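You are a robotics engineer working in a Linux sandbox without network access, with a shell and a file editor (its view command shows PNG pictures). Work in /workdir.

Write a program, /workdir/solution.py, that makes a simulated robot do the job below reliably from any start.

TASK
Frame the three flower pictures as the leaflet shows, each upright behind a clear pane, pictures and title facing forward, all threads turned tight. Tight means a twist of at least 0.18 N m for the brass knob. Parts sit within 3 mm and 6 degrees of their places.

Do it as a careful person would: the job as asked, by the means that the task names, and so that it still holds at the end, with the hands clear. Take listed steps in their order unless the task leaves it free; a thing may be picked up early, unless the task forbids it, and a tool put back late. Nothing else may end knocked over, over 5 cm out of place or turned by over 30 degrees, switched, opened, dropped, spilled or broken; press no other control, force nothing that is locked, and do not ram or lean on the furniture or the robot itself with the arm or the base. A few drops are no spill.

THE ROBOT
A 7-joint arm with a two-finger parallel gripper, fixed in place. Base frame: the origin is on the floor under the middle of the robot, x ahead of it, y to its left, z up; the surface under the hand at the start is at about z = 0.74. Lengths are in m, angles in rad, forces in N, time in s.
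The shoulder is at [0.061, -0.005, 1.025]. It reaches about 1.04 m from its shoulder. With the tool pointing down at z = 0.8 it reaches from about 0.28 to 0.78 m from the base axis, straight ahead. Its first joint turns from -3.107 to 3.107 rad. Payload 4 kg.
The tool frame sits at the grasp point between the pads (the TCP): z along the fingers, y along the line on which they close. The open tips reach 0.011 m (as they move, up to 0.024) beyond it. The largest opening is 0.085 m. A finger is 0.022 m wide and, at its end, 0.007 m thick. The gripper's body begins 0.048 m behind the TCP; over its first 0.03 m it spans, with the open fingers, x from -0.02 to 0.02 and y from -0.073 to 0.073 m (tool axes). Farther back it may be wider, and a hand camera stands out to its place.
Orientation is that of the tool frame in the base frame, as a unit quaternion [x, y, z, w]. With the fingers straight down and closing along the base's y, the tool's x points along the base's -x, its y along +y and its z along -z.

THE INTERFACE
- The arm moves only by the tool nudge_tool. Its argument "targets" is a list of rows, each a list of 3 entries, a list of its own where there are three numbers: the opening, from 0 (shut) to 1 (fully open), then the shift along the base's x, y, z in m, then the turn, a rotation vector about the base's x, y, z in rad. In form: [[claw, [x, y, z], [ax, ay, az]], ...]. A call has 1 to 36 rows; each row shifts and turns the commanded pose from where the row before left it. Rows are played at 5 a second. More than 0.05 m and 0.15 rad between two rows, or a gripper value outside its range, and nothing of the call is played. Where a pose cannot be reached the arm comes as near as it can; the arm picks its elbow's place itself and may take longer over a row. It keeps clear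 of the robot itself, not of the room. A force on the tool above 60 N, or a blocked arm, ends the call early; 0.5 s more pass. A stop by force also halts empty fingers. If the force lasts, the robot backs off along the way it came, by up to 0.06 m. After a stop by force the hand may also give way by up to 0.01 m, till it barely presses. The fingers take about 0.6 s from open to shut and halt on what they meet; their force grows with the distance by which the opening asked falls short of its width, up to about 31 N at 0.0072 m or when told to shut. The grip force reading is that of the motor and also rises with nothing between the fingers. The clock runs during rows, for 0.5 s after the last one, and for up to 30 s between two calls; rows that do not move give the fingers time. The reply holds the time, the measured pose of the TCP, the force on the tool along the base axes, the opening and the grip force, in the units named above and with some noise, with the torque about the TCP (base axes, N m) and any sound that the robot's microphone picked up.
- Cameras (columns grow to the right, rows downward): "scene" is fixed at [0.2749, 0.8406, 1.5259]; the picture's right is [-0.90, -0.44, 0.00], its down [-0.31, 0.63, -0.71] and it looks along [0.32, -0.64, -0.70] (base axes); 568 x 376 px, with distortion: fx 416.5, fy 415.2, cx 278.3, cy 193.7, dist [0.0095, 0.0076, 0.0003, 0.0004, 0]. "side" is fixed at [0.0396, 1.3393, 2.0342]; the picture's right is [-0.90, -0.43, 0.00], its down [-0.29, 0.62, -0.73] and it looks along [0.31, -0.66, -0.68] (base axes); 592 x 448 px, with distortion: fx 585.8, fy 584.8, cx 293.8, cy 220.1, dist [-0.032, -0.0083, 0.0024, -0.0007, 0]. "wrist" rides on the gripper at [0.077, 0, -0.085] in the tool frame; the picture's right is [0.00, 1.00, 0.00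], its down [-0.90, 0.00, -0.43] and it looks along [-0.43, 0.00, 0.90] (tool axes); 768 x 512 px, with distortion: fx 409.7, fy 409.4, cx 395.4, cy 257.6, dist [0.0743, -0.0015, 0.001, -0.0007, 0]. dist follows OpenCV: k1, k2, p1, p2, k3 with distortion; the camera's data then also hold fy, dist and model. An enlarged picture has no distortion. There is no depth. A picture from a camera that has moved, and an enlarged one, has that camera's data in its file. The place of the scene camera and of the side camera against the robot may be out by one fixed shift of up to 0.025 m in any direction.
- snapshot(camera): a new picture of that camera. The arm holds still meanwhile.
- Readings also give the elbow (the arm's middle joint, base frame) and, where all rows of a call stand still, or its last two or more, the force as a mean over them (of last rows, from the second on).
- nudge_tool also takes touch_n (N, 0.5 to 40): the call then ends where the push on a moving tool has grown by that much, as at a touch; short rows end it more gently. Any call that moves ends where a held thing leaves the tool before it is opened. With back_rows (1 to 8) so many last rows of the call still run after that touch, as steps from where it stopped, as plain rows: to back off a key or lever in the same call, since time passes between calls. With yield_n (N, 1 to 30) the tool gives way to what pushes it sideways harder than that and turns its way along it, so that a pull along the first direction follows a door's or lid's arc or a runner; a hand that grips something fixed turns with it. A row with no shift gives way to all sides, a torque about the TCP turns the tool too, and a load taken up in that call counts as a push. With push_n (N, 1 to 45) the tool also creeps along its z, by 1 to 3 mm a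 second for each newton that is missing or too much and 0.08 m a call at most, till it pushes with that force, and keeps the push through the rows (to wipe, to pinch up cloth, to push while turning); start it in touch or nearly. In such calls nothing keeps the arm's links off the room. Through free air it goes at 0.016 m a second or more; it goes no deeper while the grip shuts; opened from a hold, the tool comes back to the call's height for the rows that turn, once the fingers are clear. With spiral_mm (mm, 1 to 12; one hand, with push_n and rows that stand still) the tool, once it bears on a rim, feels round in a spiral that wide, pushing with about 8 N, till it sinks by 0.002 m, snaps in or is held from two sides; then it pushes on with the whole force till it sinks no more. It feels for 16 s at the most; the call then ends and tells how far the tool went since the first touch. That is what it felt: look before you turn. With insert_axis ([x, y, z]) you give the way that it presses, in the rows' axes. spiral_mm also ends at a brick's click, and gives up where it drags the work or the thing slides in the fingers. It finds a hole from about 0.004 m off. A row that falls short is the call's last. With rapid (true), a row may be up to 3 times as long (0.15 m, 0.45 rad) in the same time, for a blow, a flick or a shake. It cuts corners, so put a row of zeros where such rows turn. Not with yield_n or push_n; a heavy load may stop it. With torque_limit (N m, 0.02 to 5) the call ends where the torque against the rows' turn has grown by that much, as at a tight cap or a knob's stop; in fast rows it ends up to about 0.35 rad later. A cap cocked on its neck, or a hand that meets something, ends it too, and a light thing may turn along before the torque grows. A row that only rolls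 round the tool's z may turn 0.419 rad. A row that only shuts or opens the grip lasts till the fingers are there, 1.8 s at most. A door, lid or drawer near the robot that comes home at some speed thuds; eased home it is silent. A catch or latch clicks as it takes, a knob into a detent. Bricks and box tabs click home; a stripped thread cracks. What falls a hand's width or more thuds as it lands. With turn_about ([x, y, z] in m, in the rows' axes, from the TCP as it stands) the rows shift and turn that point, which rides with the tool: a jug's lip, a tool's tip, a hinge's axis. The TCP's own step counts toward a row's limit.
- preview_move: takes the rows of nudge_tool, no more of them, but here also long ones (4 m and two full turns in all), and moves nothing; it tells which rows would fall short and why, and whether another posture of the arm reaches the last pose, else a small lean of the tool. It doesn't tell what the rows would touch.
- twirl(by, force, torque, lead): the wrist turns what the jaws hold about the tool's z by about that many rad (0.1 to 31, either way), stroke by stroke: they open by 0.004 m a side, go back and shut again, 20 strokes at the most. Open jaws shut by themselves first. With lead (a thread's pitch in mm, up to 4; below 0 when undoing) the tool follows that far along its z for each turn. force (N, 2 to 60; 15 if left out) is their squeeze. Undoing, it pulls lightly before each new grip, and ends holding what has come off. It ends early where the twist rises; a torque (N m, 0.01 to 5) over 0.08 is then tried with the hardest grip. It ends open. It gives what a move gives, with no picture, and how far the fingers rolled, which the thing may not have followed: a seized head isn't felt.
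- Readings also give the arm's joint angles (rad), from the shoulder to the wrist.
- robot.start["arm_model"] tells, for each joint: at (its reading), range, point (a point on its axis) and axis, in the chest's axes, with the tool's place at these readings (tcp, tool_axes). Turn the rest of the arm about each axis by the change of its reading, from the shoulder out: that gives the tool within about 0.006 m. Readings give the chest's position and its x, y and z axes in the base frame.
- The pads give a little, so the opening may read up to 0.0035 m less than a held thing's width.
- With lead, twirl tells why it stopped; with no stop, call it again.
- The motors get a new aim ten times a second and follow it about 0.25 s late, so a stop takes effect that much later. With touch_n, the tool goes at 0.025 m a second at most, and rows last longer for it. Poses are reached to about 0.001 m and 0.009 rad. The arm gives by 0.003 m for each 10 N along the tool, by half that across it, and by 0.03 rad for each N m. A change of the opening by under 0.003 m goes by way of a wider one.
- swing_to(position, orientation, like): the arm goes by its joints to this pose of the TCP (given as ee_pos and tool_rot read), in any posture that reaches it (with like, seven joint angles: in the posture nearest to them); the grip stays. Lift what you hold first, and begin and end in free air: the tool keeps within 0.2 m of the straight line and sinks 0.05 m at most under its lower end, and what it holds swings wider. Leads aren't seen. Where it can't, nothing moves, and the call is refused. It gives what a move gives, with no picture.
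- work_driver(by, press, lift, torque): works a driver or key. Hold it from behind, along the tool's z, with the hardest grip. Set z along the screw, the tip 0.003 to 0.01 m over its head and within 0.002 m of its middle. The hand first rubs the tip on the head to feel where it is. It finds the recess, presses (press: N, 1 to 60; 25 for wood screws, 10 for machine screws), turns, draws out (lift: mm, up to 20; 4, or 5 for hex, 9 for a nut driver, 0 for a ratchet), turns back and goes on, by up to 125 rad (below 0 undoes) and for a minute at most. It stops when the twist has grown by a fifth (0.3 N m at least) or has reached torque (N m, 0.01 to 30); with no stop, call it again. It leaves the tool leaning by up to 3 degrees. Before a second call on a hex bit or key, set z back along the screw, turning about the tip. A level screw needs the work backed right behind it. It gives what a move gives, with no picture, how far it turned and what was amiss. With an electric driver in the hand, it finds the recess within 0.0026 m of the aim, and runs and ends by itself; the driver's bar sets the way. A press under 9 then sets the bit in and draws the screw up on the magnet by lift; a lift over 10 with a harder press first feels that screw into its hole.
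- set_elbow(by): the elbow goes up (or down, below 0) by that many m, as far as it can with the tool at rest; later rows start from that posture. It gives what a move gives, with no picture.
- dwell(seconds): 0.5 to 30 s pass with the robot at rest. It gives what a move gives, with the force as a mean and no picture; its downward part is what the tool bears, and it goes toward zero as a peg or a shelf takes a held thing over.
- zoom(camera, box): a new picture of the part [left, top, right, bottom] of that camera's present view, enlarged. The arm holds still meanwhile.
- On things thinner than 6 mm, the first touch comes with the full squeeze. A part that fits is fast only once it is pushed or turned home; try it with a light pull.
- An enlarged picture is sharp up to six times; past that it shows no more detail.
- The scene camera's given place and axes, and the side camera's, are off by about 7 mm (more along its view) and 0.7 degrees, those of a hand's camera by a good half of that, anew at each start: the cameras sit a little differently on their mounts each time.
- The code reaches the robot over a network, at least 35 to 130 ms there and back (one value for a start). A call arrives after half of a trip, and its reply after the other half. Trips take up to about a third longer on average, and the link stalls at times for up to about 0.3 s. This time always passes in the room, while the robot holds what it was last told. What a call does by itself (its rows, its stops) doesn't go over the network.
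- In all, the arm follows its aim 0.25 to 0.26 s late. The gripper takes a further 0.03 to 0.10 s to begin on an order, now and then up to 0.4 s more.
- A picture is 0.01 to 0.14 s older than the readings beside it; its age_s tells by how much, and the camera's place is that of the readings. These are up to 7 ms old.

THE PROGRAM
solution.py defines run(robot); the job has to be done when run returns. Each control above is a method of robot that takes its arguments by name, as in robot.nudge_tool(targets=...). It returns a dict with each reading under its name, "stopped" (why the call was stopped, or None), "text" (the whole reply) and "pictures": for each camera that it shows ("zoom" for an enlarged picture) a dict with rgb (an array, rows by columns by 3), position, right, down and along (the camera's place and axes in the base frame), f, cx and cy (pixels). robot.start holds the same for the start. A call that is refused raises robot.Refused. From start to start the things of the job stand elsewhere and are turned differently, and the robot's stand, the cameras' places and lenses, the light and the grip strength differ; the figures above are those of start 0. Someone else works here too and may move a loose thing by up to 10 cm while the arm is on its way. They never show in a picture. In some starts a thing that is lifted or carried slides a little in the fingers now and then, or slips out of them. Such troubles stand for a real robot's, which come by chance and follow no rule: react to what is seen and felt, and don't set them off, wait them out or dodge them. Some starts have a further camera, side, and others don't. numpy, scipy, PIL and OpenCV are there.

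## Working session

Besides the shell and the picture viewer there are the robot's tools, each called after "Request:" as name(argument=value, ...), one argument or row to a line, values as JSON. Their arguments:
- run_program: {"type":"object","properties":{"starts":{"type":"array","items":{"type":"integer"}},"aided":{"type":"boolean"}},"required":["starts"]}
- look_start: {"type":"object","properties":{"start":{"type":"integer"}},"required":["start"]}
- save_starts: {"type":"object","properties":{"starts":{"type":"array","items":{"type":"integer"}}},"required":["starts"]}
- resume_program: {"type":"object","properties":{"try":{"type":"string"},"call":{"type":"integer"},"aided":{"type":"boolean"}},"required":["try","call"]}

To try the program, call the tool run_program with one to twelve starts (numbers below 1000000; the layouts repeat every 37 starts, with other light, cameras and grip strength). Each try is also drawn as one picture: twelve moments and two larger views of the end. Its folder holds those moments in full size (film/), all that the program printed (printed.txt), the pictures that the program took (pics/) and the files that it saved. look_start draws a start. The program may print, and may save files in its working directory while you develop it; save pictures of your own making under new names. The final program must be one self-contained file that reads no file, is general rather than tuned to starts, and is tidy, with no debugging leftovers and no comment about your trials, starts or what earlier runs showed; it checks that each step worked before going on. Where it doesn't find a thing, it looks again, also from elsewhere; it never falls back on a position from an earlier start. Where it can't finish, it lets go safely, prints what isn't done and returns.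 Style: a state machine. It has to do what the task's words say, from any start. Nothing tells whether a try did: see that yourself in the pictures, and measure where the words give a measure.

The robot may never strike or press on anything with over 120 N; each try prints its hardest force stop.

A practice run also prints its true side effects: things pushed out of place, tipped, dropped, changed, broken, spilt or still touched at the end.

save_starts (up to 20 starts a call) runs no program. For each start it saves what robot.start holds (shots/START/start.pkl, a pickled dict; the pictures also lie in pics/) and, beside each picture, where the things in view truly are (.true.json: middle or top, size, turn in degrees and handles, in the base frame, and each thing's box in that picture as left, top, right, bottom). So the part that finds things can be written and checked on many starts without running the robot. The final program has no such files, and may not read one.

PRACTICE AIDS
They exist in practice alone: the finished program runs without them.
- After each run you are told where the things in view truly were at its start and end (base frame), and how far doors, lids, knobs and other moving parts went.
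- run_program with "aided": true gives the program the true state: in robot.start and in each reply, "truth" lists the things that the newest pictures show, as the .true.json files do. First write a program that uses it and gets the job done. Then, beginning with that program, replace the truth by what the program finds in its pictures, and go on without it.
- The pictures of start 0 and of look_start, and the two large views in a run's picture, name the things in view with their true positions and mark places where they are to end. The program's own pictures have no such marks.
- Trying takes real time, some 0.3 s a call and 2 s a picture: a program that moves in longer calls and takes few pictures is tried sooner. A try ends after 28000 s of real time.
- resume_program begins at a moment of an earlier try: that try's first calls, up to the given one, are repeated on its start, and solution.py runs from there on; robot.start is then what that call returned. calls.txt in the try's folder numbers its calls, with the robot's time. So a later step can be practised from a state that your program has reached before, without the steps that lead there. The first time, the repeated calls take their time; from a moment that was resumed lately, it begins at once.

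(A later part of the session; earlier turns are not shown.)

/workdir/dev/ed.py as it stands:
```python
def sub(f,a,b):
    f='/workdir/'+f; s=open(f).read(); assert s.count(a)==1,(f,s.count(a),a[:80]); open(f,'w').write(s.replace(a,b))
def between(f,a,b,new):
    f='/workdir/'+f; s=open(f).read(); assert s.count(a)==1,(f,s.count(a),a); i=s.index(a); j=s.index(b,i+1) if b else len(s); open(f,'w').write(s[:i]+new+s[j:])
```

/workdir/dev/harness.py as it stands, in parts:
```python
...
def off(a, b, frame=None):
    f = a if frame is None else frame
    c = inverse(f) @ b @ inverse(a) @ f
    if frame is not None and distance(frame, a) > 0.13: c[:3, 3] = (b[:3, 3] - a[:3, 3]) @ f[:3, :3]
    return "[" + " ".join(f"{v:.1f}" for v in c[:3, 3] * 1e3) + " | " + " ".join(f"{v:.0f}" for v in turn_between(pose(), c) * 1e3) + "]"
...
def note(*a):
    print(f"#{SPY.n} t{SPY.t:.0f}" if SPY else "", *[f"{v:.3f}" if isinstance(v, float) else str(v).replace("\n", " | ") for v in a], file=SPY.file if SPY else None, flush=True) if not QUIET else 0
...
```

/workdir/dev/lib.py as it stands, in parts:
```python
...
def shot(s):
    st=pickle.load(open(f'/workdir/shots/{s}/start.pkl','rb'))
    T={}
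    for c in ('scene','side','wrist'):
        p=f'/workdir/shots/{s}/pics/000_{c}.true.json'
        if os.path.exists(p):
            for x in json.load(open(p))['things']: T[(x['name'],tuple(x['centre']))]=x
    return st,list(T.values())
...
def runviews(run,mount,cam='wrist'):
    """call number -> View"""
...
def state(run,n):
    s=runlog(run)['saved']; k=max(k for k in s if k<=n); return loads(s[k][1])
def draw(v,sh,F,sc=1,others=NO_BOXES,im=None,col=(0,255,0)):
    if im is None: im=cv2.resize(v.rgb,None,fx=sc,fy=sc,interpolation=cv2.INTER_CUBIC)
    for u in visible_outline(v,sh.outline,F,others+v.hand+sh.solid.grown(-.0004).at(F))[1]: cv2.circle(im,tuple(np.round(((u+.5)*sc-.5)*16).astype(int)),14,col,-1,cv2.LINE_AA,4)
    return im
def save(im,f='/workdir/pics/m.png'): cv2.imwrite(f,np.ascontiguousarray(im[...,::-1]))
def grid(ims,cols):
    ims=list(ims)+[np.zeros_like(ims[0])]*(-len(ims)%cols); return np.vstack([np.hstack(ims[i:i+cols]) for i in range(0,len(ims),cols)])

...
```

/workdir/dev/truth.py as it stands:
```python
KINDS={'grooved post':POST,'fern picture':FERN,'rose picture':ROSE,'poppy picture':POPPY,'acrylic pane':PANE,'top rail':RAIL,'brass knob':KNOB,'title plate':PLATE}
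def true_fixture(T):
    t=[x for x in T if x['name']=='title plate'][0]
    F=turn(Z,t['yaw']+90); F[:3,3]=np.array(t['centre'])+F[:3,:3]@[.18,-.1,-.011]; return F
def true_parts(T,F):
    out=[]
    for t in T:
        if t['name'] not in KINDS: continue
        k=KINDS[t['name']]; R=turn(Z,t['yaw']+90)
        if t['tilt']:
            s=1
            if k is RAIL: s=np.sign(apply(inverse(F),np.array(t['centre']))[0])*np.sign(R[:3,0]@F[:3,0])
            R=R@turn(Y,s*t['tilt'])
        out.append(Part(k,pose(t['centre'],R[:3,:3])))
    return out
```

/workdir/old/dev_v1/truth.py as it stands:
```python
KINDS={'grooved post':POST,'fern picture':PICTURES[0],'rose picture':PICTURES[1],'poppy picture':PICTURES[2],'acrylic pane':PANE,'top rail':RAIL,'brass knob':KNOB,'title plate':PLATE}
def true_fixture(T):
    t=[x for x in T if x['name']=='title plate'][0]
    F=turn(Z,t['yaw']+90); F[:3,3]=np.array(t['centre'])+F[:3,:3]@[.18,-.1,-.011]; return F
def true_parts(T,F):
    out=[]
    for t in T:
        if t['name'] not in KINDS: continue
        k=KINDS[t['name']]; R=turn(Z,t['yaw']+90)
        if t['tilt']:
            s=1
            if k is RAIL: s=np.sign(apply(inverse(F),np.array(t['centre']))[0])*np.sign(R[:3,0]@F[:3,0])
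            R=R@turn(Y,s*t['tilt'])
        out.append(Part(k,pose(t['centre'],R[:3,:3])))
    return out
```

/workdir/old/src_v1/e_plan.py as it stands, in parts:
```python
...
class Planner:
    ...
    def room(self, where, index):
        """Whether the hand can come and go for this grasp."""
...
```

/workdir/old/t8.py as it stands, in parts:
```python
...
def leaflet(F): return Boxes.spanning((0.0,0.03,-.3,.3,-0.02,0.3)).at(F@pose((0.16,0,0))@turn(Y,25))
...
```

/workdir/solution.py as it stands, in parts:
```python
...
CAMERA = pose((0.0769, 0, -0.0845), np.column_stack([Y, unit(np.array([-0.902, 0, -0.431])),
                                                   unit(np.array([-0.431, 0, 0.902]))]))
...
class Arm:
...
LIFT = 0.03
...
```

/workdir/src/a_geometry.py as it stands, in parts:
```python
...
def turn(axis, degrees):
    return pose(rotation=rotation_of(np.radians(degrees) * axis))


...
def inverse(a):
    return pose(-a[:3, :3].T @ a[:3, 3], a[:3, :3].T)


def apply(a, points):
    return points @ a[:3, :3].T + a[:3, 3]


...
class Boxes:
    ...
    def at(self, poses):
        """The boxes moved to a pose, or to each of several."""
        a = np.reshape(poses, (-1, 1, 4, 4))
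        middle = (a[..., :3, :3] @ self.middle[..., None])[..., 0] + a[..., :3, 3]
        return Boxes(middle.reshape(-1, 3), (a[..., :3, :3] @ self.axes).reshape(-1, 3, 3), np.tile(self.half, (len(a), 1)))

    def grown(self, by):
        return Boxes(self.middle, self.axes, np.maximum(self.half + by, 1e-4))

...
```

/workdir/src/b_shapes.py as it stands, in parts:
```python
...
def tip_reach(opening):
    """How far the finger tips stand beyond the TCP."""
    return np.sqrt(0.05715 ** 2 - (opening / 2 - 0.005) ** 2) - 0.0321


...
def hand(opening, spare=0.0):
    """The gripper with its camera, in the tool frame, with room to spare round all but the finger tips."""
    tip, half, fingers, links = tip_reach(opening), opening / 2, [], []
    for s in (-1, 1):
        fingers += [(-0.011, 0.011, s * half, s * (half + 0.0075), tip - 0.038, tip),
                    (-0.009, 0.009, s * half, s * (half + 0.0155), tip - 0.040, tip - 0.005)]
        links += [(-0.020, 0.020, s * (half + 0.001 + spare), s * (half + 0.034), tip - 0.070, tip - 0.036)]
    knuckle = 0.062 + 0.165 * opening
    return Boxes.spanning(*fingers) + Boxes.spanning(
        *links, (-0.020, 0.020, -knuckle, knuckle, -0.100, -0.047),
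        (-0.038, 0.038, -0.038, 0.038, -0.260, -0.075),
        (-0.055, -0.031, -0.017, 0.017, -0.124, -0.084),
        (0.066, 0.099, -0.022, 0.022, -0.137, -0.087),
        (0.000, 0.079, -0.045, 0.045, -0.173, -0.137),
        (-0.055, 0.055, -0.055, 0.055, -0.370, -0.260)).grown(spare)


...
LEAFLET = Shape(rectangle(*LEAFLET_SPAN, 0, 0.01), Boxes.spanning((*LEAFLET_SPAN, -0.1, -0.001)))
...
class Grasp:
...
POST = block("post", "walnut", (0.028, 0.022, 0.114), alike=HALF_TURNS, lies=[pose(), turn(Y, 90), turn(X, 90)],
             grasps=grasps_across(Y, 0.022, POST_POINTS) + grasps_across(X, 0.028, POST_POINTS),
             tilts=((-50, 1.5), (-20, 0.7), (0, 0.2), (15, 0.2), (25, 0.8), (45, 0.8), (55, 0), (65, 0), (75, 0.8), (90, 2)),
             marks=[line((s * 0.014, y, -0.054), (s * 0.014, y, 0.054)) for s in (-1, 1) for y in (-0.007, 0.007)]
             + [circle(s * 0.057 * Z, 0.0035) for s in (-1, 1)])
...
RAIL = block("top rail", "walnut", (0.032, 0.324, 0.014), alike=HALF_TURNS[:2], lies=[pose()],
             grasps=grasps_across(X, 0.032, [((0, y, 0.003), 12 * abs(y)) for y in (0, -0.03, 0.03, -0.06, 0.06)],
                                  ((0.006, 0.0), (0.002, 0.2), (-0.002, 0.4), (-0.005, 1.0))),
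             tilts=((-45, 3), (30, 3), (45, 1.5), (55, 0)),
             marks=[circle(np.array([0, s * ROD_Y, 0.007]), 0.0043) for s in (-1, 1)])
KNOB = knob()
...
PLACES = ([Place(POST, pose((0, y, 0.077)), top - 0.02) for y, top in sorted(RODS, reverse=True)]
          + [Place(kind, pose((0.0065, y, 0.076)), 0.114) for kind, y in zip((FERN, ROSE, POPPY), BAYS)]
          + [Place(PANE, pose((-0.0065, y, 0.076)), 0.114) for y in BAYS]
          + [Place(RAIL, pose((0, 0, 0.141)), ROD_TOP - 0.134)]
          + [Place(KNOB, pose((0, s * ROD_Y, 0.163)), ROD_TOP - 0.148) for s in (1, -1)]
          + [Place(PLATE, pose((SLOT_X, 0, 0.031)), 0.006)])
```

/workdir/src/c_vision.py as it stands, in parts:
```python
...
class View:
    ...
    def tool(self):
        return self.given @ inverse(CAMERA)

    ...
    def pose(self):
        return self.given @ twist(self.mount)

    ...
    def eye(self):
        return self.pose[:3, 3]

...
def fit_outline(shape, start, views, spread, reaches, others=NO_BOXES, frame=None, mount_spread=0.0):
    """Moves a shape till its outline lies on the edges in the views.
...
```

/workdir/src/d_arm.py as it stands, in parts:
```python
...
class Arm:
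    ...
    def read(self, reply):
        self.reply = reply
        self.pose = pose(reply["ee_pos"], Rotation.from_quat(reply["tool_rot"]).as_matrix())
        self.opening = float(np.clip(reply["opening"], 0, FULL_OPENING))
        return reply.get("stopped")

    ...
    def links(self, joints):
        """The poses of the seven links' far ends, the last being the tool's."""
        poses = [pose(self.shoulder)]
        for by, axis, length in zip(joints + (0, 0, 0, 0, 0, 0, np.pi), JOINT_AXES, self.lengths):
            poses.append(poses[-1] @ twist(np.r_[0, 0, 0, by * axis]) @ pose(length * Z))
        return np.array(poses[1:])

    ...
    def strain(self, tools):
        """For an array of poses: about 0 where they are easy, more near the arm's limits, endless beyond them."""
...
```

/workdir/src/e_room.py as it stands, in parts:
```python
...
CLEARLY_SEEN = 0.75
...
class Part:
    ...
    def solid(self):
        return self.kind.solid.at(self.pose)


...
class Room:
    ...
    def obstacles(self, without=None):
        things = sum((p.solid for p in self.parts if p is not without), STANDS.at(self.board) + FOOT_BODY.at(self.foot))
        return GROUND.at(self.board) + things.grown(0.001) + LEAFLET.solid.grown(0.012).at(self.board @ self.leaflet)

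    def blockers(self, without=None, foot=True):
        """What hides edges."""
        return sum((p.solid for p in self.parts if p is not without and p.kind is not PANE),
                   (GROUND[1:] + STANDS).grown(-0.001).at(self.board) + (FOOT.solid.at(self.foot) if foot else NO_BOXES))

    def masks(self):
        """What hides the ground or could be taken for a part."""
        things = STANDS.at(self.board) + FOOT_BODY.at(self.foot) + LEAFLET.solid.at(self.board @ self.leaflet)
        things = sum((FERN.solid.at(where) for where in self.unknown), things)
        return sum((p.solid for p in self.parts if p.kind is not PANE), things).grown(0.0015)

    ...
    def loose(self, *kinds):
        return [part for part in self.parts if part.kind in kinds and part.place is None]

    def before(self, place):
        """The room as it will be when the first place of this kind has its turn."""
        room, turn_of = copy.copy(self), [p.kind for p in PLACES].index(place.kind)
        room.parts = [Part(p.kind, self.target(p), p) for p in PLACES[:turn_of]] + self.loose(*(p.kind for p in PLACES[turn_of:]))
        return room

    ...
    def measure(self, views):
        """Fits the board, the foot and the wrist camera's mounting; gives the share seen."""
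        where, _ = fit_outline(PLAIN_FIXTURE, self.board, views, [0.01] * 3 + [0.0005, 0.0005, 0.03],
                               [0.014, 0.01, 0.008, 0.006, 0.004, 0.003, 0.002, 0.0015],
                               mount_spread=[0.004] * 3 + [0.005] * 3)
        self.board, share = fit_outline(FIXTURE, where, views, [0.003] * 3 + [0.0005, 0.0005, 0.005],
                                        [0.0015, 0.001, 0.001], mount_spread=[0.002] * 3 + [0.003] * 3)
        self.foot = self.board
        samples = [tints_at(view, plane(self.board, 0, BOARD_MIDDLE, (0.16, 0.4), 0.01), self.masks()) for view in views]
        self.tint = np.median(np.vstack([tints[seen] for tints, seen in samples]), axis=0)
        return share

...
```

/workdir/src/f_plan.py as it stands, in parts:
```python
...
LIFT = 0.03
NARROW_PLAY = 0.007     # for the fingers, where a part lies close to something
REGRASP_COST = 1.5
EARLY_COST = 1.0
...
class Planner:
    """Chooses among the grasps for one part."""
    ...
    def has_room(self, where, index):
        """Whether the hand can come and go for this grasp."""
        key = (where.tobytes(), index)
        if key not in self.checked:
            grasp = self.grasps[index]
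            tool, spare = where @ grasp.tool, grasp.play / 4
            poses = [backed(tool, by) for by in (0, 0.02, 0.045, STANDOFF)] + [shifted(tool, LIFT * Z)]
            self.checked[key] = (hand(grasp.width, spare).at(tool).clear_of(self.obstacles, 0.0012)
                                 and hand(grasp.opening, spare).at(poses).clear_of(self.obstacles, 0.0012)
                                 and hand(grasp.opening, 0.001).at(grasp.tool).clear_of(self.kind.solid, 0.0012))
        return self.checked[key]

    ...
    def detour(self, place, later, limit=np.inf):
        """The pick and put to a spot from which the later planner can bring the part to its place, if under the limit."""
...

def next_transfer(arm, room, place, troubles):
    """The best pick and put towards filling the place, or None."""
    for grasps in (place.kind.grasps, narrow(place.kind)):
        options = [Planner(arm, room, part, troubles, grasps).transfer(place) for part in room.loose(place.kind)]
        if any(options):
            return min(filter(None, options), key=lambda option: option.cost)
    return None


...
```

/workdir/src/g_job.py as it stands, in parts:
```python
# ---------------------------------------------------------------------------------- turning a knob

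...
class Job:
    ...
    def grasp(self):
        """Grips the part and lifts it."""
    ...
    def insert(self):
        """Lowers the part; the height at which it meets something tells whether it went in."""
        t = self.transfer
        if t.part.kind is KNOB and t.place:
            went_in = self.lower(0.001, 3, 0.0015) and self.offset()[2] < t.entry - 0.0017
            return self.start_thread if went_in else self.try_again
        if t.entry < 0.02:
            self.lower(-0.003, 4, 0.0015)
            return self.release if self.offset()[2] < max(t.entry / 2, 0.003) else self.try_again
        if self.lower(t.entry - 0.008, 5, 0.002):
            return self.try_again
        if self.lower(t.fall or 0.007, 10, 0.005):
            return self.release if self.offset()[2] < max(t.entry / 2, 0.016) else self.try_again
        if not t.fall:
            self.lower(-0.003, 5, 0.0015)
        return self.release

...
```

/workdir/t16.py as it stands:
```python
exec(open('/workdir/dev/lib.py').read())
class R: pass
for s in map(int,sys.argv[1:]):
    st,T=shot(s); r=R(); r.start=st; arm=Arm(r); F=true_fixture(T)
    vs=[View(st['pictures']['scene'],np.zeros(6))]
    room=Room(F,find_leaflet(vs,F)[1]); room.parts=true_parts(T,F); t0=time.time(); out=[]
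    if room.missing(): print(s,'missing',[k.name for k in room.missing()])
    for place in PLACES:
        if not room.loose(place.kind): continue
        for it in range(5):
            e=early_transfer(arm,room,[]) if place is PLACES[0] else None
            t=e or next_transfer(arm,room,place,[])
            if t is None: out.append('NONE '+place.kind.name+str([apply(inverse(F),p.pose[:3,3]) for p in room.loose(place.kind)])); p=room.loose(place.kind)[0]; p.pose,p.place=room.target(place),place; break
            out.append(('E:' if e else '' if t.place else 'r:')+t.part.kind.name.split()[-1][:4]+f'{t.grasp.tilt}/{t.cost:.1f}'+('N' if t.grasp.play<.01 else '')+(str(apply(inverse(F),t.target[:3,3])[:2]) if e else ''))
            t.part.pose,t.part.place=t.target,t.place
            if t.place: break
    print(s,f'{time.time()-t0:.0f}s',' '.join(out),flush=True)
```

```bash
cd /workdir && python - <<'E'
exec(open('/workdir/dev/ed.py').read())
sub('src/b_shapes.py',"                    (-0.009, 0.009, s * half, s * (half + 0.0155), tip - 0.040, tip - 0.005)]",
"                    (-0.009, 0.009, s * half, s * (half + 0.0135), tip - 0.040, tip - 0.007)]")
p='src/f_plan.py'
sub(p,"NARROW_PLAY = 0.007 ","NARROW_PLAY = 0.006 ")
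sub(p,"grasp.play / 4","0.4 * (grasp.play - NARROW_PLAY)")
between(p,"def next_transfer(","# ------",'''def awkward_grasps(part):
    """For a part that the usual grasps cannot get at: narrow ones, and ones that only serve to take it elsewhere."""
    kind = part.kind
    grasps = [replace(grasp, play=NARROW_PLAY, cost=grasp.cost + 1) for grasp in kind.grasps]
    along, up = np.eye(3)[kind.size.argmax()], np.eye(3)[np.abs(part.pose[2, :3]).argmax()]
    if kind not in (RAIL, POST) or along @ up:
        return grasps
    up = up * np.sign(part.pose[2, :3] @ up)
    across = np.cross(along, up)
    length, width, height = (abs(kind.size @ axis) for axis in (along, across, up))
    for cant, side, tilt in itertools.product((0, -9, 9, -17, 17), (1, -1), range(-60, 61, 10)):
        rotation = (turn(along, cant) @ turn(across, tilt))[:3, :3] @ np.column_stack([side * along, side * across, -up])
        down, slant = apply(turn(along, cant), -up), abs(np.sin(np.radians(cant)))
        level = (width * slant + height * up @ down) / 2 - 0.011 * abs(np.sin(np.radians(tilt)))
        for shift, depth, play in itertools.product(np.linspace(-0.3, 0.3, 7), (0.0035, 0.006, 0.009), (NARROW_PLAY, 0.011)):
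            if depth > 0.004 or abs(tilt) <= 10:
                tips = shift * length * along + (level + depth) * down
                cost = 1 + 0.01 / depth + 0.01 / play + 5 * slant + 20 * length * abs(shift) + abs(tilt) / 100
                grasps.append(Grasp(pose(tips - tip_reach(width) * rotation[:, 2], rotation),
                                    width + 0.6 * height * slant, np.inf, cost, play))
    return grasps


def next_transfer(arm, room, place, troubles):
    """The best pick and put towards filling the place, or None."""
    for awkward in (False, True):
        options = [Planner(arm, room, part, troubles, awkward and awkward_grasps(part)).transfer(place)
                   for part in room.loose(place.kind)]
        if any(options):
            return min(filter(None, options), key=lambda option: option.cost)
    return None


def early_transfer(arm, room, troubles):
    """A pick and put for a part that the hand could hardly get at once the frame stands before it, or None."""
    for part in room.loose(RAIL, KNOB):
        place = next(place for place in PLACES if place.kind is part.kind)
        later = Planner(arm, room.before(place), part)
        plan = later.transfer(place)
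        transfer = Planner(arm, room, part, troubles).detour(place, later, plan.cost - EARLY_COST if plan else np.inf)
        if transfer is None and plan is None:
            transfer = Planner(arm, room, part, troubles, awkward_grasps(part)).detour(place, later)
        if transfer:
            return transfer
    return None


''')
sub('src/g_job.py',"max(t.entry / 2, 0.003) else","(t.entry / 2 or 0.009) else")
sub('t16.py',"f'{t.grasp.tilt}/{t.cost:.1f}'","f'{t.grasp.tilt}/{t.cost:.1f}'+(str((inverse(F)@t.pick)[:3,1:].T.round(3)).replace('\\n','') if e else '')")
E
python - <<'E'
exec(open('/workdir/dev/lib.py').read())
p=Part(RAIL,pose()); g=[x for x in awkward_grasps(p) if x.tilt==np.inf]; print(len(g),{round(np.linalg.det(x.tool[:3,:3]),3) for x in g})
p=Part(POST,turn(Y,90)); g=[x for x in awkward_grasps(p) if x.tilt==np.inf]; print(len(g),{round(np.linalg.det(x.tool[:3,:3]),3) for x in g})
for s in range(20):
    st,T=shot(s); print(s,[(t['name'][:5],round(float(np.linalg.norm(np.array(t['centre'])-(.061,-.005,1.025))),3)) for t in T if t['name'] in('top rail','brass knob')],end='; ')
E
(OMP_NUM_THREADS=1 python t16.py 7 11 > /tmp/a.txt 2>&1 &  OMP_NUM_THREADS=1 python t16.py 12 16 > /tmp/b.txt 2>&1; wait); cat /tmp/a.txt /tmp/b.txt
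```

```text
4060 {np.float64(1.0)}
4060 {np.float64(1.0)}
0 [('top r', 0.631), ('brass', 0.491), ('brass', 0.783)]; 1 [('top r', 0.685), ('brass', 0.352), ('brass', 0.421)]; 2 [('top r', 0.536), ('brass', 0.544), ('brass', 0.646)]; 3 [('top r', 0.631), ('brass', 0.768), ('brass', 0.46)]; 4 [('top r', 0.694), ('brass', 0.555), ('brass', 0.761)]; 5 [('top r', 0.652), ('brass', 0.689), ('brass', 0.577)]; 6 [('top r', 0.555), ('brass', 0.69), ('brass', 0.468)]; 7 [('top r', 0.797), ('brass', 0.779), ('brass', 0.677)]; 8 [('top r', 0.555), ('brass', 0.436), ('brass', 0.558)]; 9 [('top r', 0.592), ('brass', 0.708), ('brass', 0.653)]; 10 [('top r', 0.575), ('brass', 0.447), ('brass', 0.673)]; 11 [('top r', 0.764), ('brass', 0.698), ('brass', 0.482)]; 12 [('top r', 0.885), ('brass', 0.705), ('brass', 0.467)]; 13 [('top r', 0.631), ('brass', 0.793), ('brass', 0.716)]; 14 [('top r', 0.584), ('brass', 0.623), ('brass', 0.711)]; 15 [('top r', 0.531), ('brass', 0.735), ('brass', 0.487)]; 16 [('top r', 0.746), ('brass', 0.59), ('brass', 0.518)]; 17 [('top r', 0.555), ('brass', 0.43), ('brass', 0.375)]; 18 [('top r', 0.604), ('brass', 0.494), ('brass', 0.645)]; 19 [('top r', 0.605), ('brass', 0.697), ('brass', 0.478)]; 7 33s E:rail20/3.4[[ 1.    -0.017  0.   ] [ 0.006  0.342 -0.94 ] [ 0.074  0.104  0.031]][-0.124 -0.009] post70/0.9 post75/1.1 post80/1.2 r:post80/1.7 post60/0.0 pict60/0.6 pict60/0.2 pict60/0.4 pane25/0.6 pane25/0.4 pane25/0.6 rail55/0.4 knob15/0.9 knob0/0.0 plat60/0.9
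11 30s E:rail5/4.2[[ 1.    -0.     0.   ] [ 0.     0.087 -0.996] [ 0.069 -0.097  0.039]][-0.128 -0.016] post70/0.4 post75/1.1 post80/1.2 r:post80/1.5 post55/0.0 pict60/0.4 pict60/0.2 pict60/0.4 pane25/0.6 pane25/0.4 pane60/0.4 rail55/0.4 knob15/1.1 knob0/0.0 plat60/0.9
12 37s E:railinf/7.6[[ 0.986  0.052  0.156] [ 0.06   0.77  -0.635] [ 0.101  0.211  0.029]][-0.128  0.011] post70/0.4 post75/1.1 r:post95/1.5 post55/0.0 r:post80/1.7 post10/0.2 pict60/0.4 pict60/0.2 pict60/0.4 pane25/0.6 pane25/0.4 pane20/0.6 rail55/0.4 knob10/0.6 knob0/0.0 plat60/0.9
16 42s post70/0.4 post75/1.1 r:post90/1.7 post15/0.2 r:post80/1.7 post15/0.2 pict60/0.4 pict60/0.2 pict25/0.6 pane15/0.6 pane25/0.4 pane25/0.6 NONE top rail[array([0.12 , 0.026, 0.003])] knob5/0.1 knob0/0.2 plat55/0.9
```

```bash
cd /workdir && cat > t17.py <<'E'
exec(open('/workdir/dev/lib.py').read())
S=state('014_start16',40); room=S['room']; arm=S['arm']; arm.robot=None; room.tried=[]
V=runviews('014_start16',arm.mount); vs=[v for n,v in V.items() if n<40]
p=room.loose(RAIL)[0]; L=inverse(room.board)@p.pose; print(L[:3,3],L[:3,2],room.leaflet[:3,3],len(vs))
w=room.board@room.leaflet
seen,share=fit_outline(LEAFLET,w,vs,[.01,.01,.001,.005,.02,.03],[.014,.01,.006,.004,.003,.002],room.masks()[:0]+room.blockers(),room.level(w)); print(share,off(w,seen,room.level(w)))
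G=awkward_grasps(p); P=Planner(arm,room,p,(),G); sn=P.strain(p.pose,LIFT); f=np.flatnonzero(np.isfinite(sn)); print(len(f))
ob=room.obstacles(p)
for name,o in (('all',ob),('no leaflet',ob[:-1]),('leaflet 3mm',ob[:-1]+LEAFLET.solid.grown(.003).at(seen)),('ground only',ob[:2])):
    P.obstacles=o; P.checked={}; ok=[i for i in f if P.has_room(p.pose,i)]; print(name,len(ok))
    for i in sorted(ok,key=lambda i:G[i].cost+sn[i])[:2]: print('   ',round(G[i].cost+sn[i],2),G[i].play,(inverse(room.board)@p.pose@G[i].tool)[:3,1:].T.ravel())
im=[draw(v,LEAFLET,seen) for v in vs[:6]]; save(cv2.resize(grid(im,3),None,fx=.6,fy=.6))
E
python t17.py
```

```text
[0.12  0.026 0.002] [0.447 0.001 0.894] [ 0.184  0.072 -0.005] 11
0.9999999999999993 [-7.0 -3.8 -0.2 | -1 -3 -3]
898
all 60
    5.44 0.011 [ 0.986  0.011 -0.166 -0.135  0.644 -0.753  0.124  0.011  0.023]
    5.45 0.011 [ 0.986  0.011 -0.166 -0.15   0.502 -0.852  0.124  0.014  0.024]
no leaflet 116
    4.81 0.011 [ 0.953  0.012 -0.302 -0.203  0.766 -0.61   0.126  0.008  0.02 ]
    5.11 0.011 [ 0.953  0.012 -0.302 -0.161  0.866 -0.473  0.126  0.005  0.021]
leaflet 3mm 79
    5.44 0.011 [ 0.986  0.011 -0.166 -0.135  0.644 -0.753  0.124  0.011  0.023]
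    5.45 0.011 [ 0.986  0.011 -0.166 -0.15   0.502 -0.852  0.124  0.014  0.024]
ground only 116
    4.81 0.011 [ 0.953  0.012 -0.302 -0.203  0.766 -0.61   0.126  0.008  0.02 ]
    5.11 0.011 [ 0.953  0.012 -0.302 -0.161  0.866 -0.473  0.126  0.005  0.021]
```

View /workdir/pics/m.png

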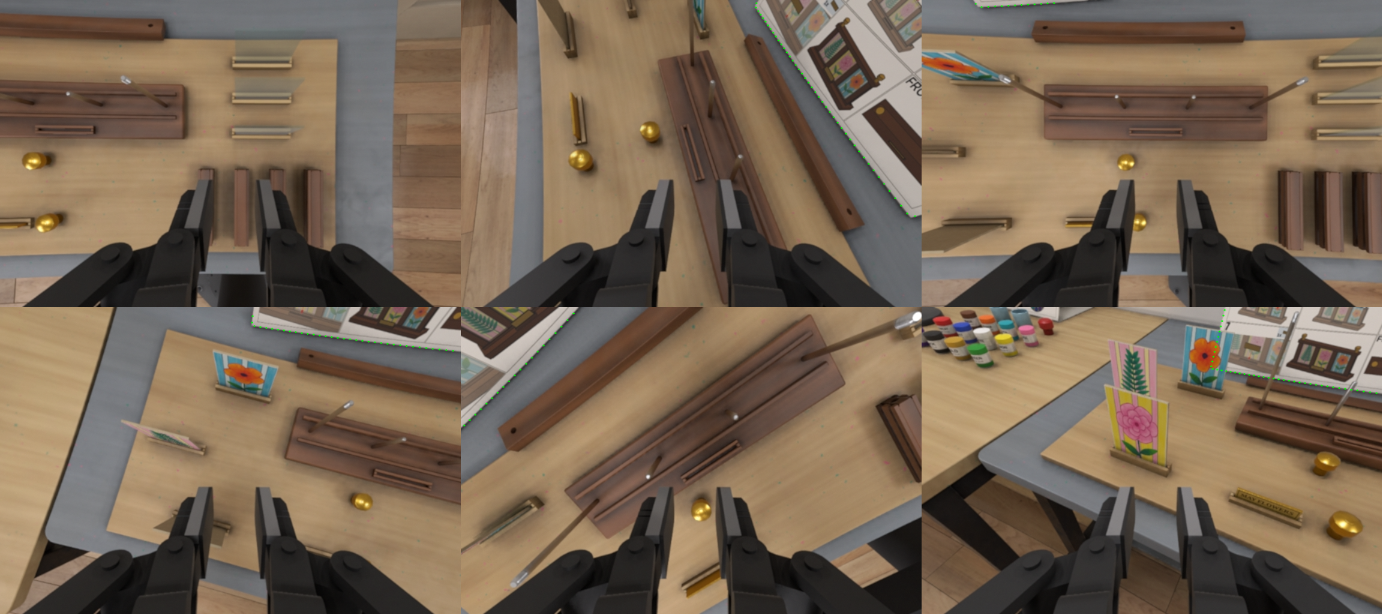

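```bash
cd /workdir && python - <<'E'
exec(open('/workdir/dev/ed.py').read())
sub('src/e_room.py',"        self.foot = self.board\n        samples","""        self.foot, leaflet = self.board, self.board @ self.leaflet
        leaflet, seen = fit_outline(LEAFLET, leaflet, views, [0.01, 0.01, 0.001, 0.005, 0.02, 0.03],
                                    [0.014, 0.01, 0.006, 0.004, 0.003, 0.002], self.blockers(), self.level(leaflet))
        note("leaflet", seen, off(self.board @ self.leaflet, leaflet, self.level(leaflet)))
        if seen > CLEARLY_SEEN:
            self.leaflet = inverse(self.board) @ leaflet
        samples""")
sub('src/e_room.py',"LEAFLET.solid.grown(0.012)","LEAFLET.solid.grown(0.01)")
E
python - <<'E'
exec(open('/workdir/dev/lib.py').read())
class R: pass
st,T=shot(0); r=R(); r.start=st; arm=Arm(r); t=arm.links(np.array([0,-.2,0,1.3,0,1.3,0]))[-1]; c=t@CAMERA; print(t, c[:3,3]+c[:3,2]*(.75-c[2,3])/c[2,2])
E
python build.py dev/truth.py dev/harness.py dev/run2.py && python -c "
import ast;ast.parse(open('/workdir/solution.py').read())" && python -m pyflakes solution.py 2>/dev/null | head
```

```text
[[ 0.737 -0.     0.675  0.466]
 [-0.    -1.     0.     0.   ]
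 [ 0.675 -0.    -0.737  1.352]
 [ 0.     0.     0.     1.   ]] [0.684 0.    0.75 ]
```

Request:
run_program(
  starts=[1,2,5,7,11,12,16,19],
  aided=true,
)

```text
start 1: the program ran to its end; ended at 6381 s after 4265 calls; force stops 0; side effects: none; picture: runs/015_start1/film.png
truly, at the start (base frame, m): grooved post middle [0.305, -0.207, 0.766], turned -135.0 degrees; grooved post middle [0.267, -0.245, 0.766], turned -135.0 degrees; grooved post middle [0.228, -0.284, 0.766], turned -135.0 degrees; grooved post middle [0.189, -0.323, 0.766], turned -135.0 degrees; fern picture middle [0.75, 0.12, 0.808], turned -135.0 degrees; acrylic pane middle [0.325, -0.347, 0.808], turned -135.0 degrees; rose picture middle [0.622, 0.148, 0.808], turned -135.0 degrees; acrylic pane middle [0.364, -0.385, 0.808], turned -135.0 degrees; poppy picture middle [0.771, -0.014, 0.808], turned -135.0 degrees; acrylic pane middle [0.403, -0.424, 0.808], turned -135.0 degrees; top rail middle [0.655, -0.219, 0.759], turned -123.0 degrees; title plate middle [0.502, 0.028, 0.763], turned -135.0 degrees; brass knob middle [0.172, -0.202, 0.755], turned 154.0 degrees; brass knob middle [0.346, -0.176, 0.767], turned -9.0 degrees; frame foot middle [0.553, -0.164, 0.831], turned -135.0 degrees; framing board middle [0.516, -0.127, 0.753], turned -135.0 degrees
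truly, at the end (base frame, m): grooved post middle [0.661, -0.067, 0.829], turned -135.0 degrees; grooved post middle [0.525, -0.203, 0.829], turned -134.0 degrees; grooved post middle [0.593, -0.135, 0.829], turned -134.0 degrees; grooved post middle [0.459, -0.272, 0.829], turned 46.0 degrees; fern picture middle [0.631, -0.106, 0.828], turned -135.0 degrees; acrylic pane middle [0.622, -0.097, 0.828], turned -135.0 degrees; rose picture middle [0.563, -0.174, 0.828], turned -135.0 degrees; acrylic pane middle [0.554, -0.165, 0.828], turned -135.0 degrees; poppy picture middle [0.497, -0.242, 0.828], turned -134.0 degrees; acrylic pane middle [0.487, -0.233, 0.828], turned -134.0 degrees; top rail middle [0.559, -0.169, 0.893], turned -134.0 degrees; title plate middle [0.5, 0.027, 0.763], turned -135.0 degrees; brass knob middle [0.172, -0.202, 0.755], turned 154.0 degrees; brass knob middle [0.66, -0.067, 0.915], turned -137.0 degrees; frame foot middle [0.554, -0.164, 0.831], turned -135.0 degrees; framing board middle [0.514, -0.129, 0.753], turned -135.0 degrees
Stopped: the knob does not get tight. Not done: knob, knob, title plate

start 2: the program ran to its end; ended at 6657 s after 4403 calls; force stops 0; side effects: none; picture: runs/015_start2/film.png
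truly, at the start (base frame, m): grooved post middle [0.412, 0.07, 0.766], turned -90.0 degrees; grooved post middle [0.412, 0.015, 0.766], turned -90.0 degrees; grooved post middle [0.412, -0.04, 0.766], turned -90.0 degrees; grooved post middle [0.412, -0.095, 0.766], turned -90.0 degrees; fern picture middle [0.495, 0.615, 0.808], turned -90.0 degrees; acrylic pane middle [0.525, -0.015, 0.808], turned -90.0 degrees; rose picture middle [0.385, 0.545, 0.808], turned -90.0 degrees; acrylic pane middle [0.58, -0.015, 0.808], turned -90.0 degrees; poppy picture middle [0.605, 0.535, 0.808], turned -90.0 degrees; acrylic pane middle [0.635, -0.015, 0.808], turned -90.0 degrees; top rail middle [0.43, 0.279, 0.759], turned 86.0 degrees; title plate middle [0.385, 0.375, 0.763], turned -90.0 degrees; brass knob middle [0.308, 0.398, 0.755], turned -136.0 degrees; brass knob middle [0.646, 0.086, 0.767], turned 128.0 degrees; framing board middle [0.505, 0.275, 0.753], turned -90.0 degrees; frame foot middle [0.557, 0.275, 0.831], turned -90.0 degrees
truly, at the end (base frame, m): grooved post middle [0.565, 0.418, 0.829], turned -90.0 degrees; grooved post middle [0.564, 0.323, 0.829], turned -91.0 degrees; grooved post middle [0.563, 0.131, 0.829], turned 88.0 degrees; grooved post middle [0.564, 0.227, 0.829], turned -90.0 degrees; fern picture middle [0.572, 0.371, 0.828], turned -91.0 degrees; acrylic pane middle [0.558, 0.275, 0.828], turned -90.0 degrees; rose picture middle [0.571, 0.275, 0.828], turned -90.0 degrees; acrylic pane middle [0.559, 0.371, 0.828], turned -91.0 degrees; poppy picture middle [0.57, 0.179, 0.828], turned -90.0 degrees; acrylic pane middle [0.557, 0.179, 0.828], turned -91.0 degrees; top rail middle [0.564, 0.274, 0.893], turned 89.0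 degrees; title plate middle [0.384, 0.374, 0.763], turned -90.0 degrees; brass knob middle [0.565, 0.419, 0.915], turned 169.0 degrees; brass knob middle [0.645, 0.085, 0.767], turned 128.0 degrees; frame foot middle [0.556, 0.275, 0.831], turned -90.0 degrees; framing board middle [0.504, 0.274, 0.753], turned -90.0 degrees
Stopped: the knob does not get tight. Not done: knob, knob, title plate

start 5: the program ran to its end; ended at 5379 s after 4247 calls; force stops 0; side effects: none; picture: runs/015_start5/film.png
truly, at the start (base frame, m): grooved post middle [0.562, 0.02, 0.766], turned -90.0 degrees; grooved post middle [0.562, -0.035, 0.766], turned -90.0 degrees; grooved post middle [0.562, -0.09, 0.766], turned -90.0 degrees; grooved post middle [0.562, -0.145, 0.766], turned -90.0 degrees; fern picture middle [0.645, 0.565, 0.808], turned -90.0 degrees; acrylic pane middle [0.675, -0.065, 0.808], turned -90.0 degrees; rose picture middle [0.535, 0.495, 0.808], turned -90.0 degrees; acrylic pane middle [0.73, -0.065, 0.808], turned -90.0 degrees; poppy picture middle [0.755, 0.485, 0.808], turned -90.0 degrees; acrylic pane middle [0.785, -0.065, 0.808], turned -90.0 degrees; top rail middle [0.61, 0.225, 0.759], turned -90.0 degrees; title plate middle [0.535, 0.325, 0.763], turned -90.0 degrees; brass knob middle [0.7, 0.008, 0.767], turned 128.0 degrees; brass knob middle [0.517, 0.236, 0.767], turned -112.0 degrees; framing board middle [0.655, 0.225, 0.753], turned -90.0 degrees; frame foot middle [0.707, 0.225, 0.831], turned -90.0 degrees
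truly, at the end (base frame, m): grooved post middle [0.733, 0.088, 0.829], turned -85.0 degrees; grooved post middle [0.726, 0.183, 0.829], turned 94.0 degrees; grooved post middle [0.72, 0.279, 0.829], turned 93.0 degrees; grooved post middle [0.714, 0.375, 0.829], turned 96.0 degrees; fern picture middle [0.724, 0.328, 0.828], turned -86.0 degrees; acrylic pane middle [0.723, 0.135, 0.828], turned -86.0 degrees; rose picture middle [0.73, 0.231, 0.828], turned -86.0 degrees; acrylic pane middle [0.716, 0.23, 0.828], turned -86.0 degrees; poppy picture middle [0.736, 0.136, 0.828], turned -86.0 degrees; acrylic pane middle [0.71, 0.326, 0.828], turned -86.0 degrees; top rail middle [0.724, 0.232, 0.893], turned -86.0 degrees; title plate middle [0.538, 0.322, 0.763], turned -90.0 degrees; brass knob middle [0.636, -0.002, 0.764], turned 115.0 degrees; brass knob middle [0.714, 0.376, 0.915], turned -152.0 degrees; frame foot middle [0.715, 0.231, 0.831], turned -86.0 degrees; framing board middle [0.658, 0.222, 0.753], turned -90.0 degrees
Stopped: the knob does not get tight. Not done: knob, knob, title plate

start 7: the program ran to its end; ended at 474 s after 179 calls; force stops 0; side effects: none; picture: runs/015_start7/film.png
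truly, at the start (base frame, m): grooved post middle [0.462, 0.12, 0.766], turned -90.0 degrees; grooved post middle [0.462, 0.065, 0.766], turned -90.0 degrees; grooved post middle [0.462, 0.01, 0.766], turned -90.0 degrees; grooved post middle [0.462, -0.045, 0.766], turned -90.0 degrees; fern picture middle [0.545, 0.665, 0.808], turned -90.0 degrees; acrylic pane middle [0.575, 0.035, 0.808], turned -90.0 degrees; rose picture middle [0.435, 0.595, 0.808], turned -90.0 degrees; acrylic pane middle [0.63, 0.035, 0.808], turned -90.0 degrees; poppy picture middle [0.655, 0.585, 0.808], turned -90.0 degrees; acrylic pane middle [0.685, 0.035, 0.808], turned -90.0 degrees; top rail middle [0.689, 0.407, 0.759], turned -91.0 degrees; title plate middle [0.435, 0.425, 0.763], turned -90.0 degrees; brass knob middle [0.555, 0.539, 0.767], turned -120.0 degrees; brass knob middle [0.442, 0.491, 0.767], turned -33.0 degrees; framing board middle [0.555, 0.325, 0.753], turned -90.0 degrees; frame foot middle [0.607, 0.325, 0.831], turned -90.0 degrees
truly, at the end (base frame, m): grooved post middle [0.615, 0.372, 0.829], turned -90.0 degrees; grooved post middle [0.532, 0.277, 0.784], turned -167.0 degrees; grooved post middle [0.462, 0.01, 0.766], turned -90.0 degrees; grooved post middle [0.615, 0.468, 0.829], turned -90.0 degrees; fern picture middle [0.545, 0.665, 0.808], turned -90.0 degrees; acrylic pane middle [0.575, 0.035, 0.808], turned -90.0 degrees; rose picture middle [0.435, 0.595, 0.808], turned -90.0 degrees; acrylic pane middle [0.63, 0.035, 0.808], turned -90.0 degrees; poppy picture middle [0.655, 0.585, 0.808], turned -90.0 degrees; acrylic pane middle [0.685, 0.035, 0.808], turned -90.0 degrees; top rail middle [0.492, 0.316, 0.759], turned -90.0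 degrees; title plate middle [0.435, 0.425, 0.763], turned -90.0 degrees; brass knob middle [0.555, 0.539, 0.767], turned -121.0 degrees; brass knob middle [0.442, 0.491, 0.767], turned -33.0 degrees; frame foot middle [0.607, 0.325, 0.831], turned -90.0 degrees; framing board middle [0.555, 0.325, 0.753], turned -90.0 degrees
Stopped: not found: post. Not done: post, post, fern picture, rose picture, poppy picture, pane, pane, pane, top rail, knob, knob, title plate

start 11: the program ran to its end; ended at 790 s after 385 calls; force stops 0; side effects: none; picture: runs/015_start11/film.png
truly, at the start (base frame, m): grooved post middle [0.512, 0.07, 0.766], turned -90.0 degrees; grooved post middle [0.512, 0.015, 0.766], turned -90.0 degrees; grooved post middle [0.512, -0.04, 0.766], turned -90.0 degrees; grooved post middle [0.512, -0.095, 0.766], turned -90.0 degrees; fern picture middle [0.595, 0.615, 0.808], turned -90.0 degrees; acrylic pane middle [0.625, -0.015, 0.808], turned -90.0 degrees; rose picture middle [0.485, 0.545, 0.808], turned -90.0 degrees; acrylic pane middle [0.68, -0.015, 0.808], turned -90.0 degrees; poppy picture middle [0.705, 0.535, 0.808], turned -90.0 degrees; acrylic pane middle [0.735, -0.015, 0.808], turned -90.0 degrees; top rail middle [0.734, 0.241, 0.759], turned 90.0 degrees; title plate middle [0.485, 0.375, 0.763], turned -90.0 degrees; brass knob middle [0.516, 0.457, 0.767], turned 84.0 degrees; brass knob middle [0.443, 0.137, 0.767], turned 94.0 degrees
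truly, at the end (base frame, m): grooved post middle [0.665, 0.323, 0.829], turned -90.0 degrees; grooved post middle [0.665, 0.131, 0.829], turned -89.0 degrees; grooved post middle [0.665, 0.227, 0.829], turned -89.0 degrees; grooved post middle [0.665, 0.419, 0.829], turned -88.0 degrees; fern picture middle [0.672, 0.372, 0.828], turned -90.0 degrees; acrylic pane middle [0.658, 0.371, 0.828], turned -90.0 degrees; rose picture middle [0.671, 0.275, 0.828], turned -90.0 degrees; acrylic pane middle [0.659, 0.179, 0.828], turned -90.0 degrees; poppy picture middle [0.672, 0.178, 0.828], turned -90.0 degrees; acrylic pane middle [0.658, 0.275, 0.828], turned -90.0 degrees; top rail middle [0.725, 0.241, 0.759], turned 89.0 degrees; title plate middle [0.485, 0.375, 0.763], turned -90.0 degrees; brass knob middle [0.516, 0.457, 0.767], turned 84.0 degrees; brass knob middle [0.443, 0.137, 0.767], turned 94.0 degrees; frame foot middle [0.657, 0.275, 0.831], turned -90.0 degrees; framing board middle [0.605, 0.275, 0.753], turned -90.0 degrees
Stopped: there is no way to take the top rail. Not done: top rail, knob, knob, title plate

start 12: the program ran to its end; ended at 316 s after 88 calls; force stops 0; side effects: none; picture: runs/015_start12/film.png
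truly, at the start (base frame, m): grooved post middle [0.512, 0.02, 0.766], turned -90.0 degrees; grooved post middle [0.512, -0.035, 0.766], turned -90.0 degrees; grooved post middle [0.512, -0.09, 0.766], turned -90.0 degrees; grooved post middle [0.512, -0.145, 0.766], turned -90.0 degrees; fern picture middle [0.595, 0.565, 0.808], turned -90.0 degrees; acrylic pane middle [0.625, -0.065, 0.808], turned -90.0 degrees; rose picture middle [0.485, 0.495, 0.808], turned -90.0 degrees; acrylic pane middle [0.68, -0.065, 0.808], turned -90.0 degrees; poppy picture middle [0.705, 0.485, 0.808], turned -90.0 degrees; acrylic pane middle [0.735, -0.065, 0.808], turned -90.0 degrees; top rail middle [0.769, 0.455, 0.759], turned 93.0 degrees; title plate middle [0.485, 0.325, 0.763], turned -90.0 degrees; brass knob middle [0.425, 0.535, 0.755], turned -45.0 degrees; brass knob middle [0.414, -0.148, 0.755], turned 176.0 degrees; framing board middle [0.605, 0.225, 0.753], turned -90.0 degrees; frame foot middle [0.657, 0.225, 0.831], turned -90.0 degrees
truly, at the end (base frame, m): grooved post middle [0.512, 0.02, 0.766], turned -90.0 degrees; grooved post middle [0.512, -0.035, 0.766], turned -90.0 degrees; grooved post middle [0.512, -0.09, 0.766], turned -90.0 degrees; grooved post middle [0.512, -0.145, 0.766], turned -90.0 degrees; fern picture middle [0.595, 0.565, 0.808], turned -90.0 degrees; acrylic pane middle [0.625, -0.065, 0.808], turned -90.0 degrees; rose picture middle [0.485, 0.495, 0.808], turned -90.0 degrees; acrylic pane middle [0.68, -0.065, 0.808], turned -90.0 degrees; poppy picture middle [0.705, 0.485, 0.808], turned -90.0 degrees; acrylic pane middle [0.735, -0.065, 0.808], turned -90.0 degrees; top rail middle [0.54, 0.215, 0.759], turned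 -90.0 degrees; title plate middle [0.485, 0.325, 0.763], turned -90.0 degrees; brass knob middle [0.425, 0.535, 0.755], turned -45.0 degrees; brass knob middle [0.414, -0.148, 0.755], turned 176.0 degrees; framing board middle [0.605, 0.225, 0.753], turned -90.0 degrees; frame foot middle [0.657, 0.225, 0.831], turned -90.0 degrees
Stopped: the arm cannot rise. Not done: post, post, post, post, fern picture, rose picture, poppy picture, pane, pane, pane, top rail, knob, knob, title plate

start 16: the program ran to its end; ended at 323 s after 100 calls; force stops 0; side effects: none; picture: runs/015_start16/film.png
truly, at the start (base frame, m): grooved post middle [0.412, 0.07, 0.766], turned -90.0 degrees; grooved post middle [0.412, 0.015, 0.766], turned -90.0 degrees; grooved post middle [0.412, -0.04, 0.766], turned -90.0 degrees; grooved post middle [0.412, -0.095, 0.766], turned -90.0 degrees; fern picture middle [0.495, 0.615, 0.808], turned -90.0 degrees; acrylic pane middle [0.525, -0.015, 0.808], turned -90.0 degrees; rose picture middle [0.385, 0.545, 0.808], turned -90.0 degrees; acrylic pane middle [0.58, -0.015, 0.808], turned -90.0 degrees; poppy picture middle [0.605, 0.535, 0.808], turned -90.0 degrees; acrylic pane middle [0.635, -0.015, 0.808], turned -90.0 degrees; top rail middle [0.685, 0.301, 0.755], turned -89.0 degrees; title plate middle [0.385, 0.375, 0.763], turned -90.0 degrees; brass knob middle [0.481, 0.32, 0.767], turned -158.0 degrees; brass knob middle [0.39, 0.301, 0.767], turned 32.0 degrees; framing board middle [0.505, 0.275, 0.753], turned -90.0 degrees; frame foot middle [0.557, 0.275, 0.831], turned -90.0 degrees
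truly, at the end (base frame, m): grooved post middle [0.412, 0.07, 0.766], turned -90.0 degrees; grooved post middle [0.412, 0.015, 0.766], turned -90.0 degrees; grooved post middle [0.412, -0.04, 0.766], turned -90.0 degrees; grooved post middle [0.412, -0.095, 0.766], turned -90.0 degrees; fern picture middle [0.495, 0.615, 0.808], turned -90.0 degrees; acrylic pane middle [0.525, -0.015, 0.808], turned -90.0 degrees; rose picture middle [0.385, 0.545, 0.808], turned -90.0 degrees; acrylic pane middle [0.58, -0.015, 0.808], turned -90.0 degrees; poppy picture middle [0.605, 0.535, 0.808], turned -90.0 degrees; acrylic pane middle [0.635, -0.015, 0.808], turned -90.0 degrees; top rail middle [0.685, 0.301, 0.755], turned -89.0 degrees; title plate middle [0.385, 0.375, 0.763], turned -90.0 degrees; brass knob middle [0.481, 0.32, 0.767], turned -158.0 degrees; brass knob middle [0.39, 0.301, 0.767], turned 32.0 degrees; frame foot middle [0.557, 0.275, 0.831], turned -90.0 degrees; framing board middle [0.505, 0.275, 0.753], turned -90.0 degrees
Stopped: not found: rose picture, pane. Not done: post, post, post, post, fern picture, rose picture, poppy picture, pane, pane, pane, top rail, knob, knob, title plate

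start 19: the program ran to its end; ended at 613 s after 319 calls; force stops 0; side effects: none; picture: runs/015_start19/film.png
truly, at the start (base frame, m): grooved post middle [0.412, 0.12, 0.766], turned -90.0 degrees; grooved post middle [0.412, 0.065, 0.766], turned -90.0 degrees; grooved post middle [0.412, 0.01, 0.766], turned -90.0 degrees; grooved post middle [0.412, -0.045, 0.766], turned -90.0 degrees; fern picture middle [0.495, 0.665, 0.808], turned -90.0 degrees; acrylic pane middle [0.525, 0.035, 0.808], turned -90.0 degrees; rose picture middle [0.385, 0.595, 0.808], turned -90.0 degrees; acrylic pane middle [0.58, 0.035, 0.808], turned -90.0 degrees; poppy picture middle [0.605, 0.585, 0.808], turned -90.0 degrees; acrylic pane middle [0.635, 0.035, 0.808], turned -90.0 degrees; top rail middle [0.316, 0.468, 0.747], turned -89.0 degrees; title plate middle [0.385, 0.425, 0.763], turned -90.0 degrees; brass knob middle [0.653, 0.257, 0.767], turned -30.0 degrees; brass knob middle [0.408, 0.199, 0.767], turned -53.0 degrees; framing board middle [0.505, 0.325, 0.753], turned -90.0 degrees
truly, at the end (base frame, m): grooved post middle [0.564, 0.469, 0.829], turned -91.0 degrees; grooved post middle [0.565, 0.278, 0.829], turned -90.0 degrees; grooved post middle [0.565, 0.181, 0.829], turned -90.0 degrees; grooved post middle [0.565, 0.373, 0.829], turned -89.0 degrees; fern picture middle [0.571, 0.422, 0.828], turned -89.0 degrees; acrylic pane middle [0.397, 0.289, 0.753], turned -61.0 degrees; rose picture middle [0.571, 0.326, 0.828], turned -90.0 degrees; acrylic pane middle [0.558, 0.422, 0.828], turned -90.0 degrees; poppy picture middle [0.572, 0.229, 0.828], turned -90.0 degrees; acrylic pane middle [0.635, 0.035, 0.808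], turned -90.0 degrees; top rail middle [0.316, 0.468, 0.747], turned -89.0 degrees; title plate middle [0.385, 0.425, 0.763], turned -90.0 degrees; brass knob middle [0.653, 0.257, 0.767], turned -30.0 degrees; brass knob middle [0.408, 0.199, 0.767], turned -53.0 degrees; frame foot middle [0.557, 0.325, 0.831], turned -90.0 degrees; framing board middle [0.505, 0.325, 0.753], turned -90.0 degrees
Stopped: there is no room for the pane. Not done: pane, pane, top rail, knob, knob, title plate
```

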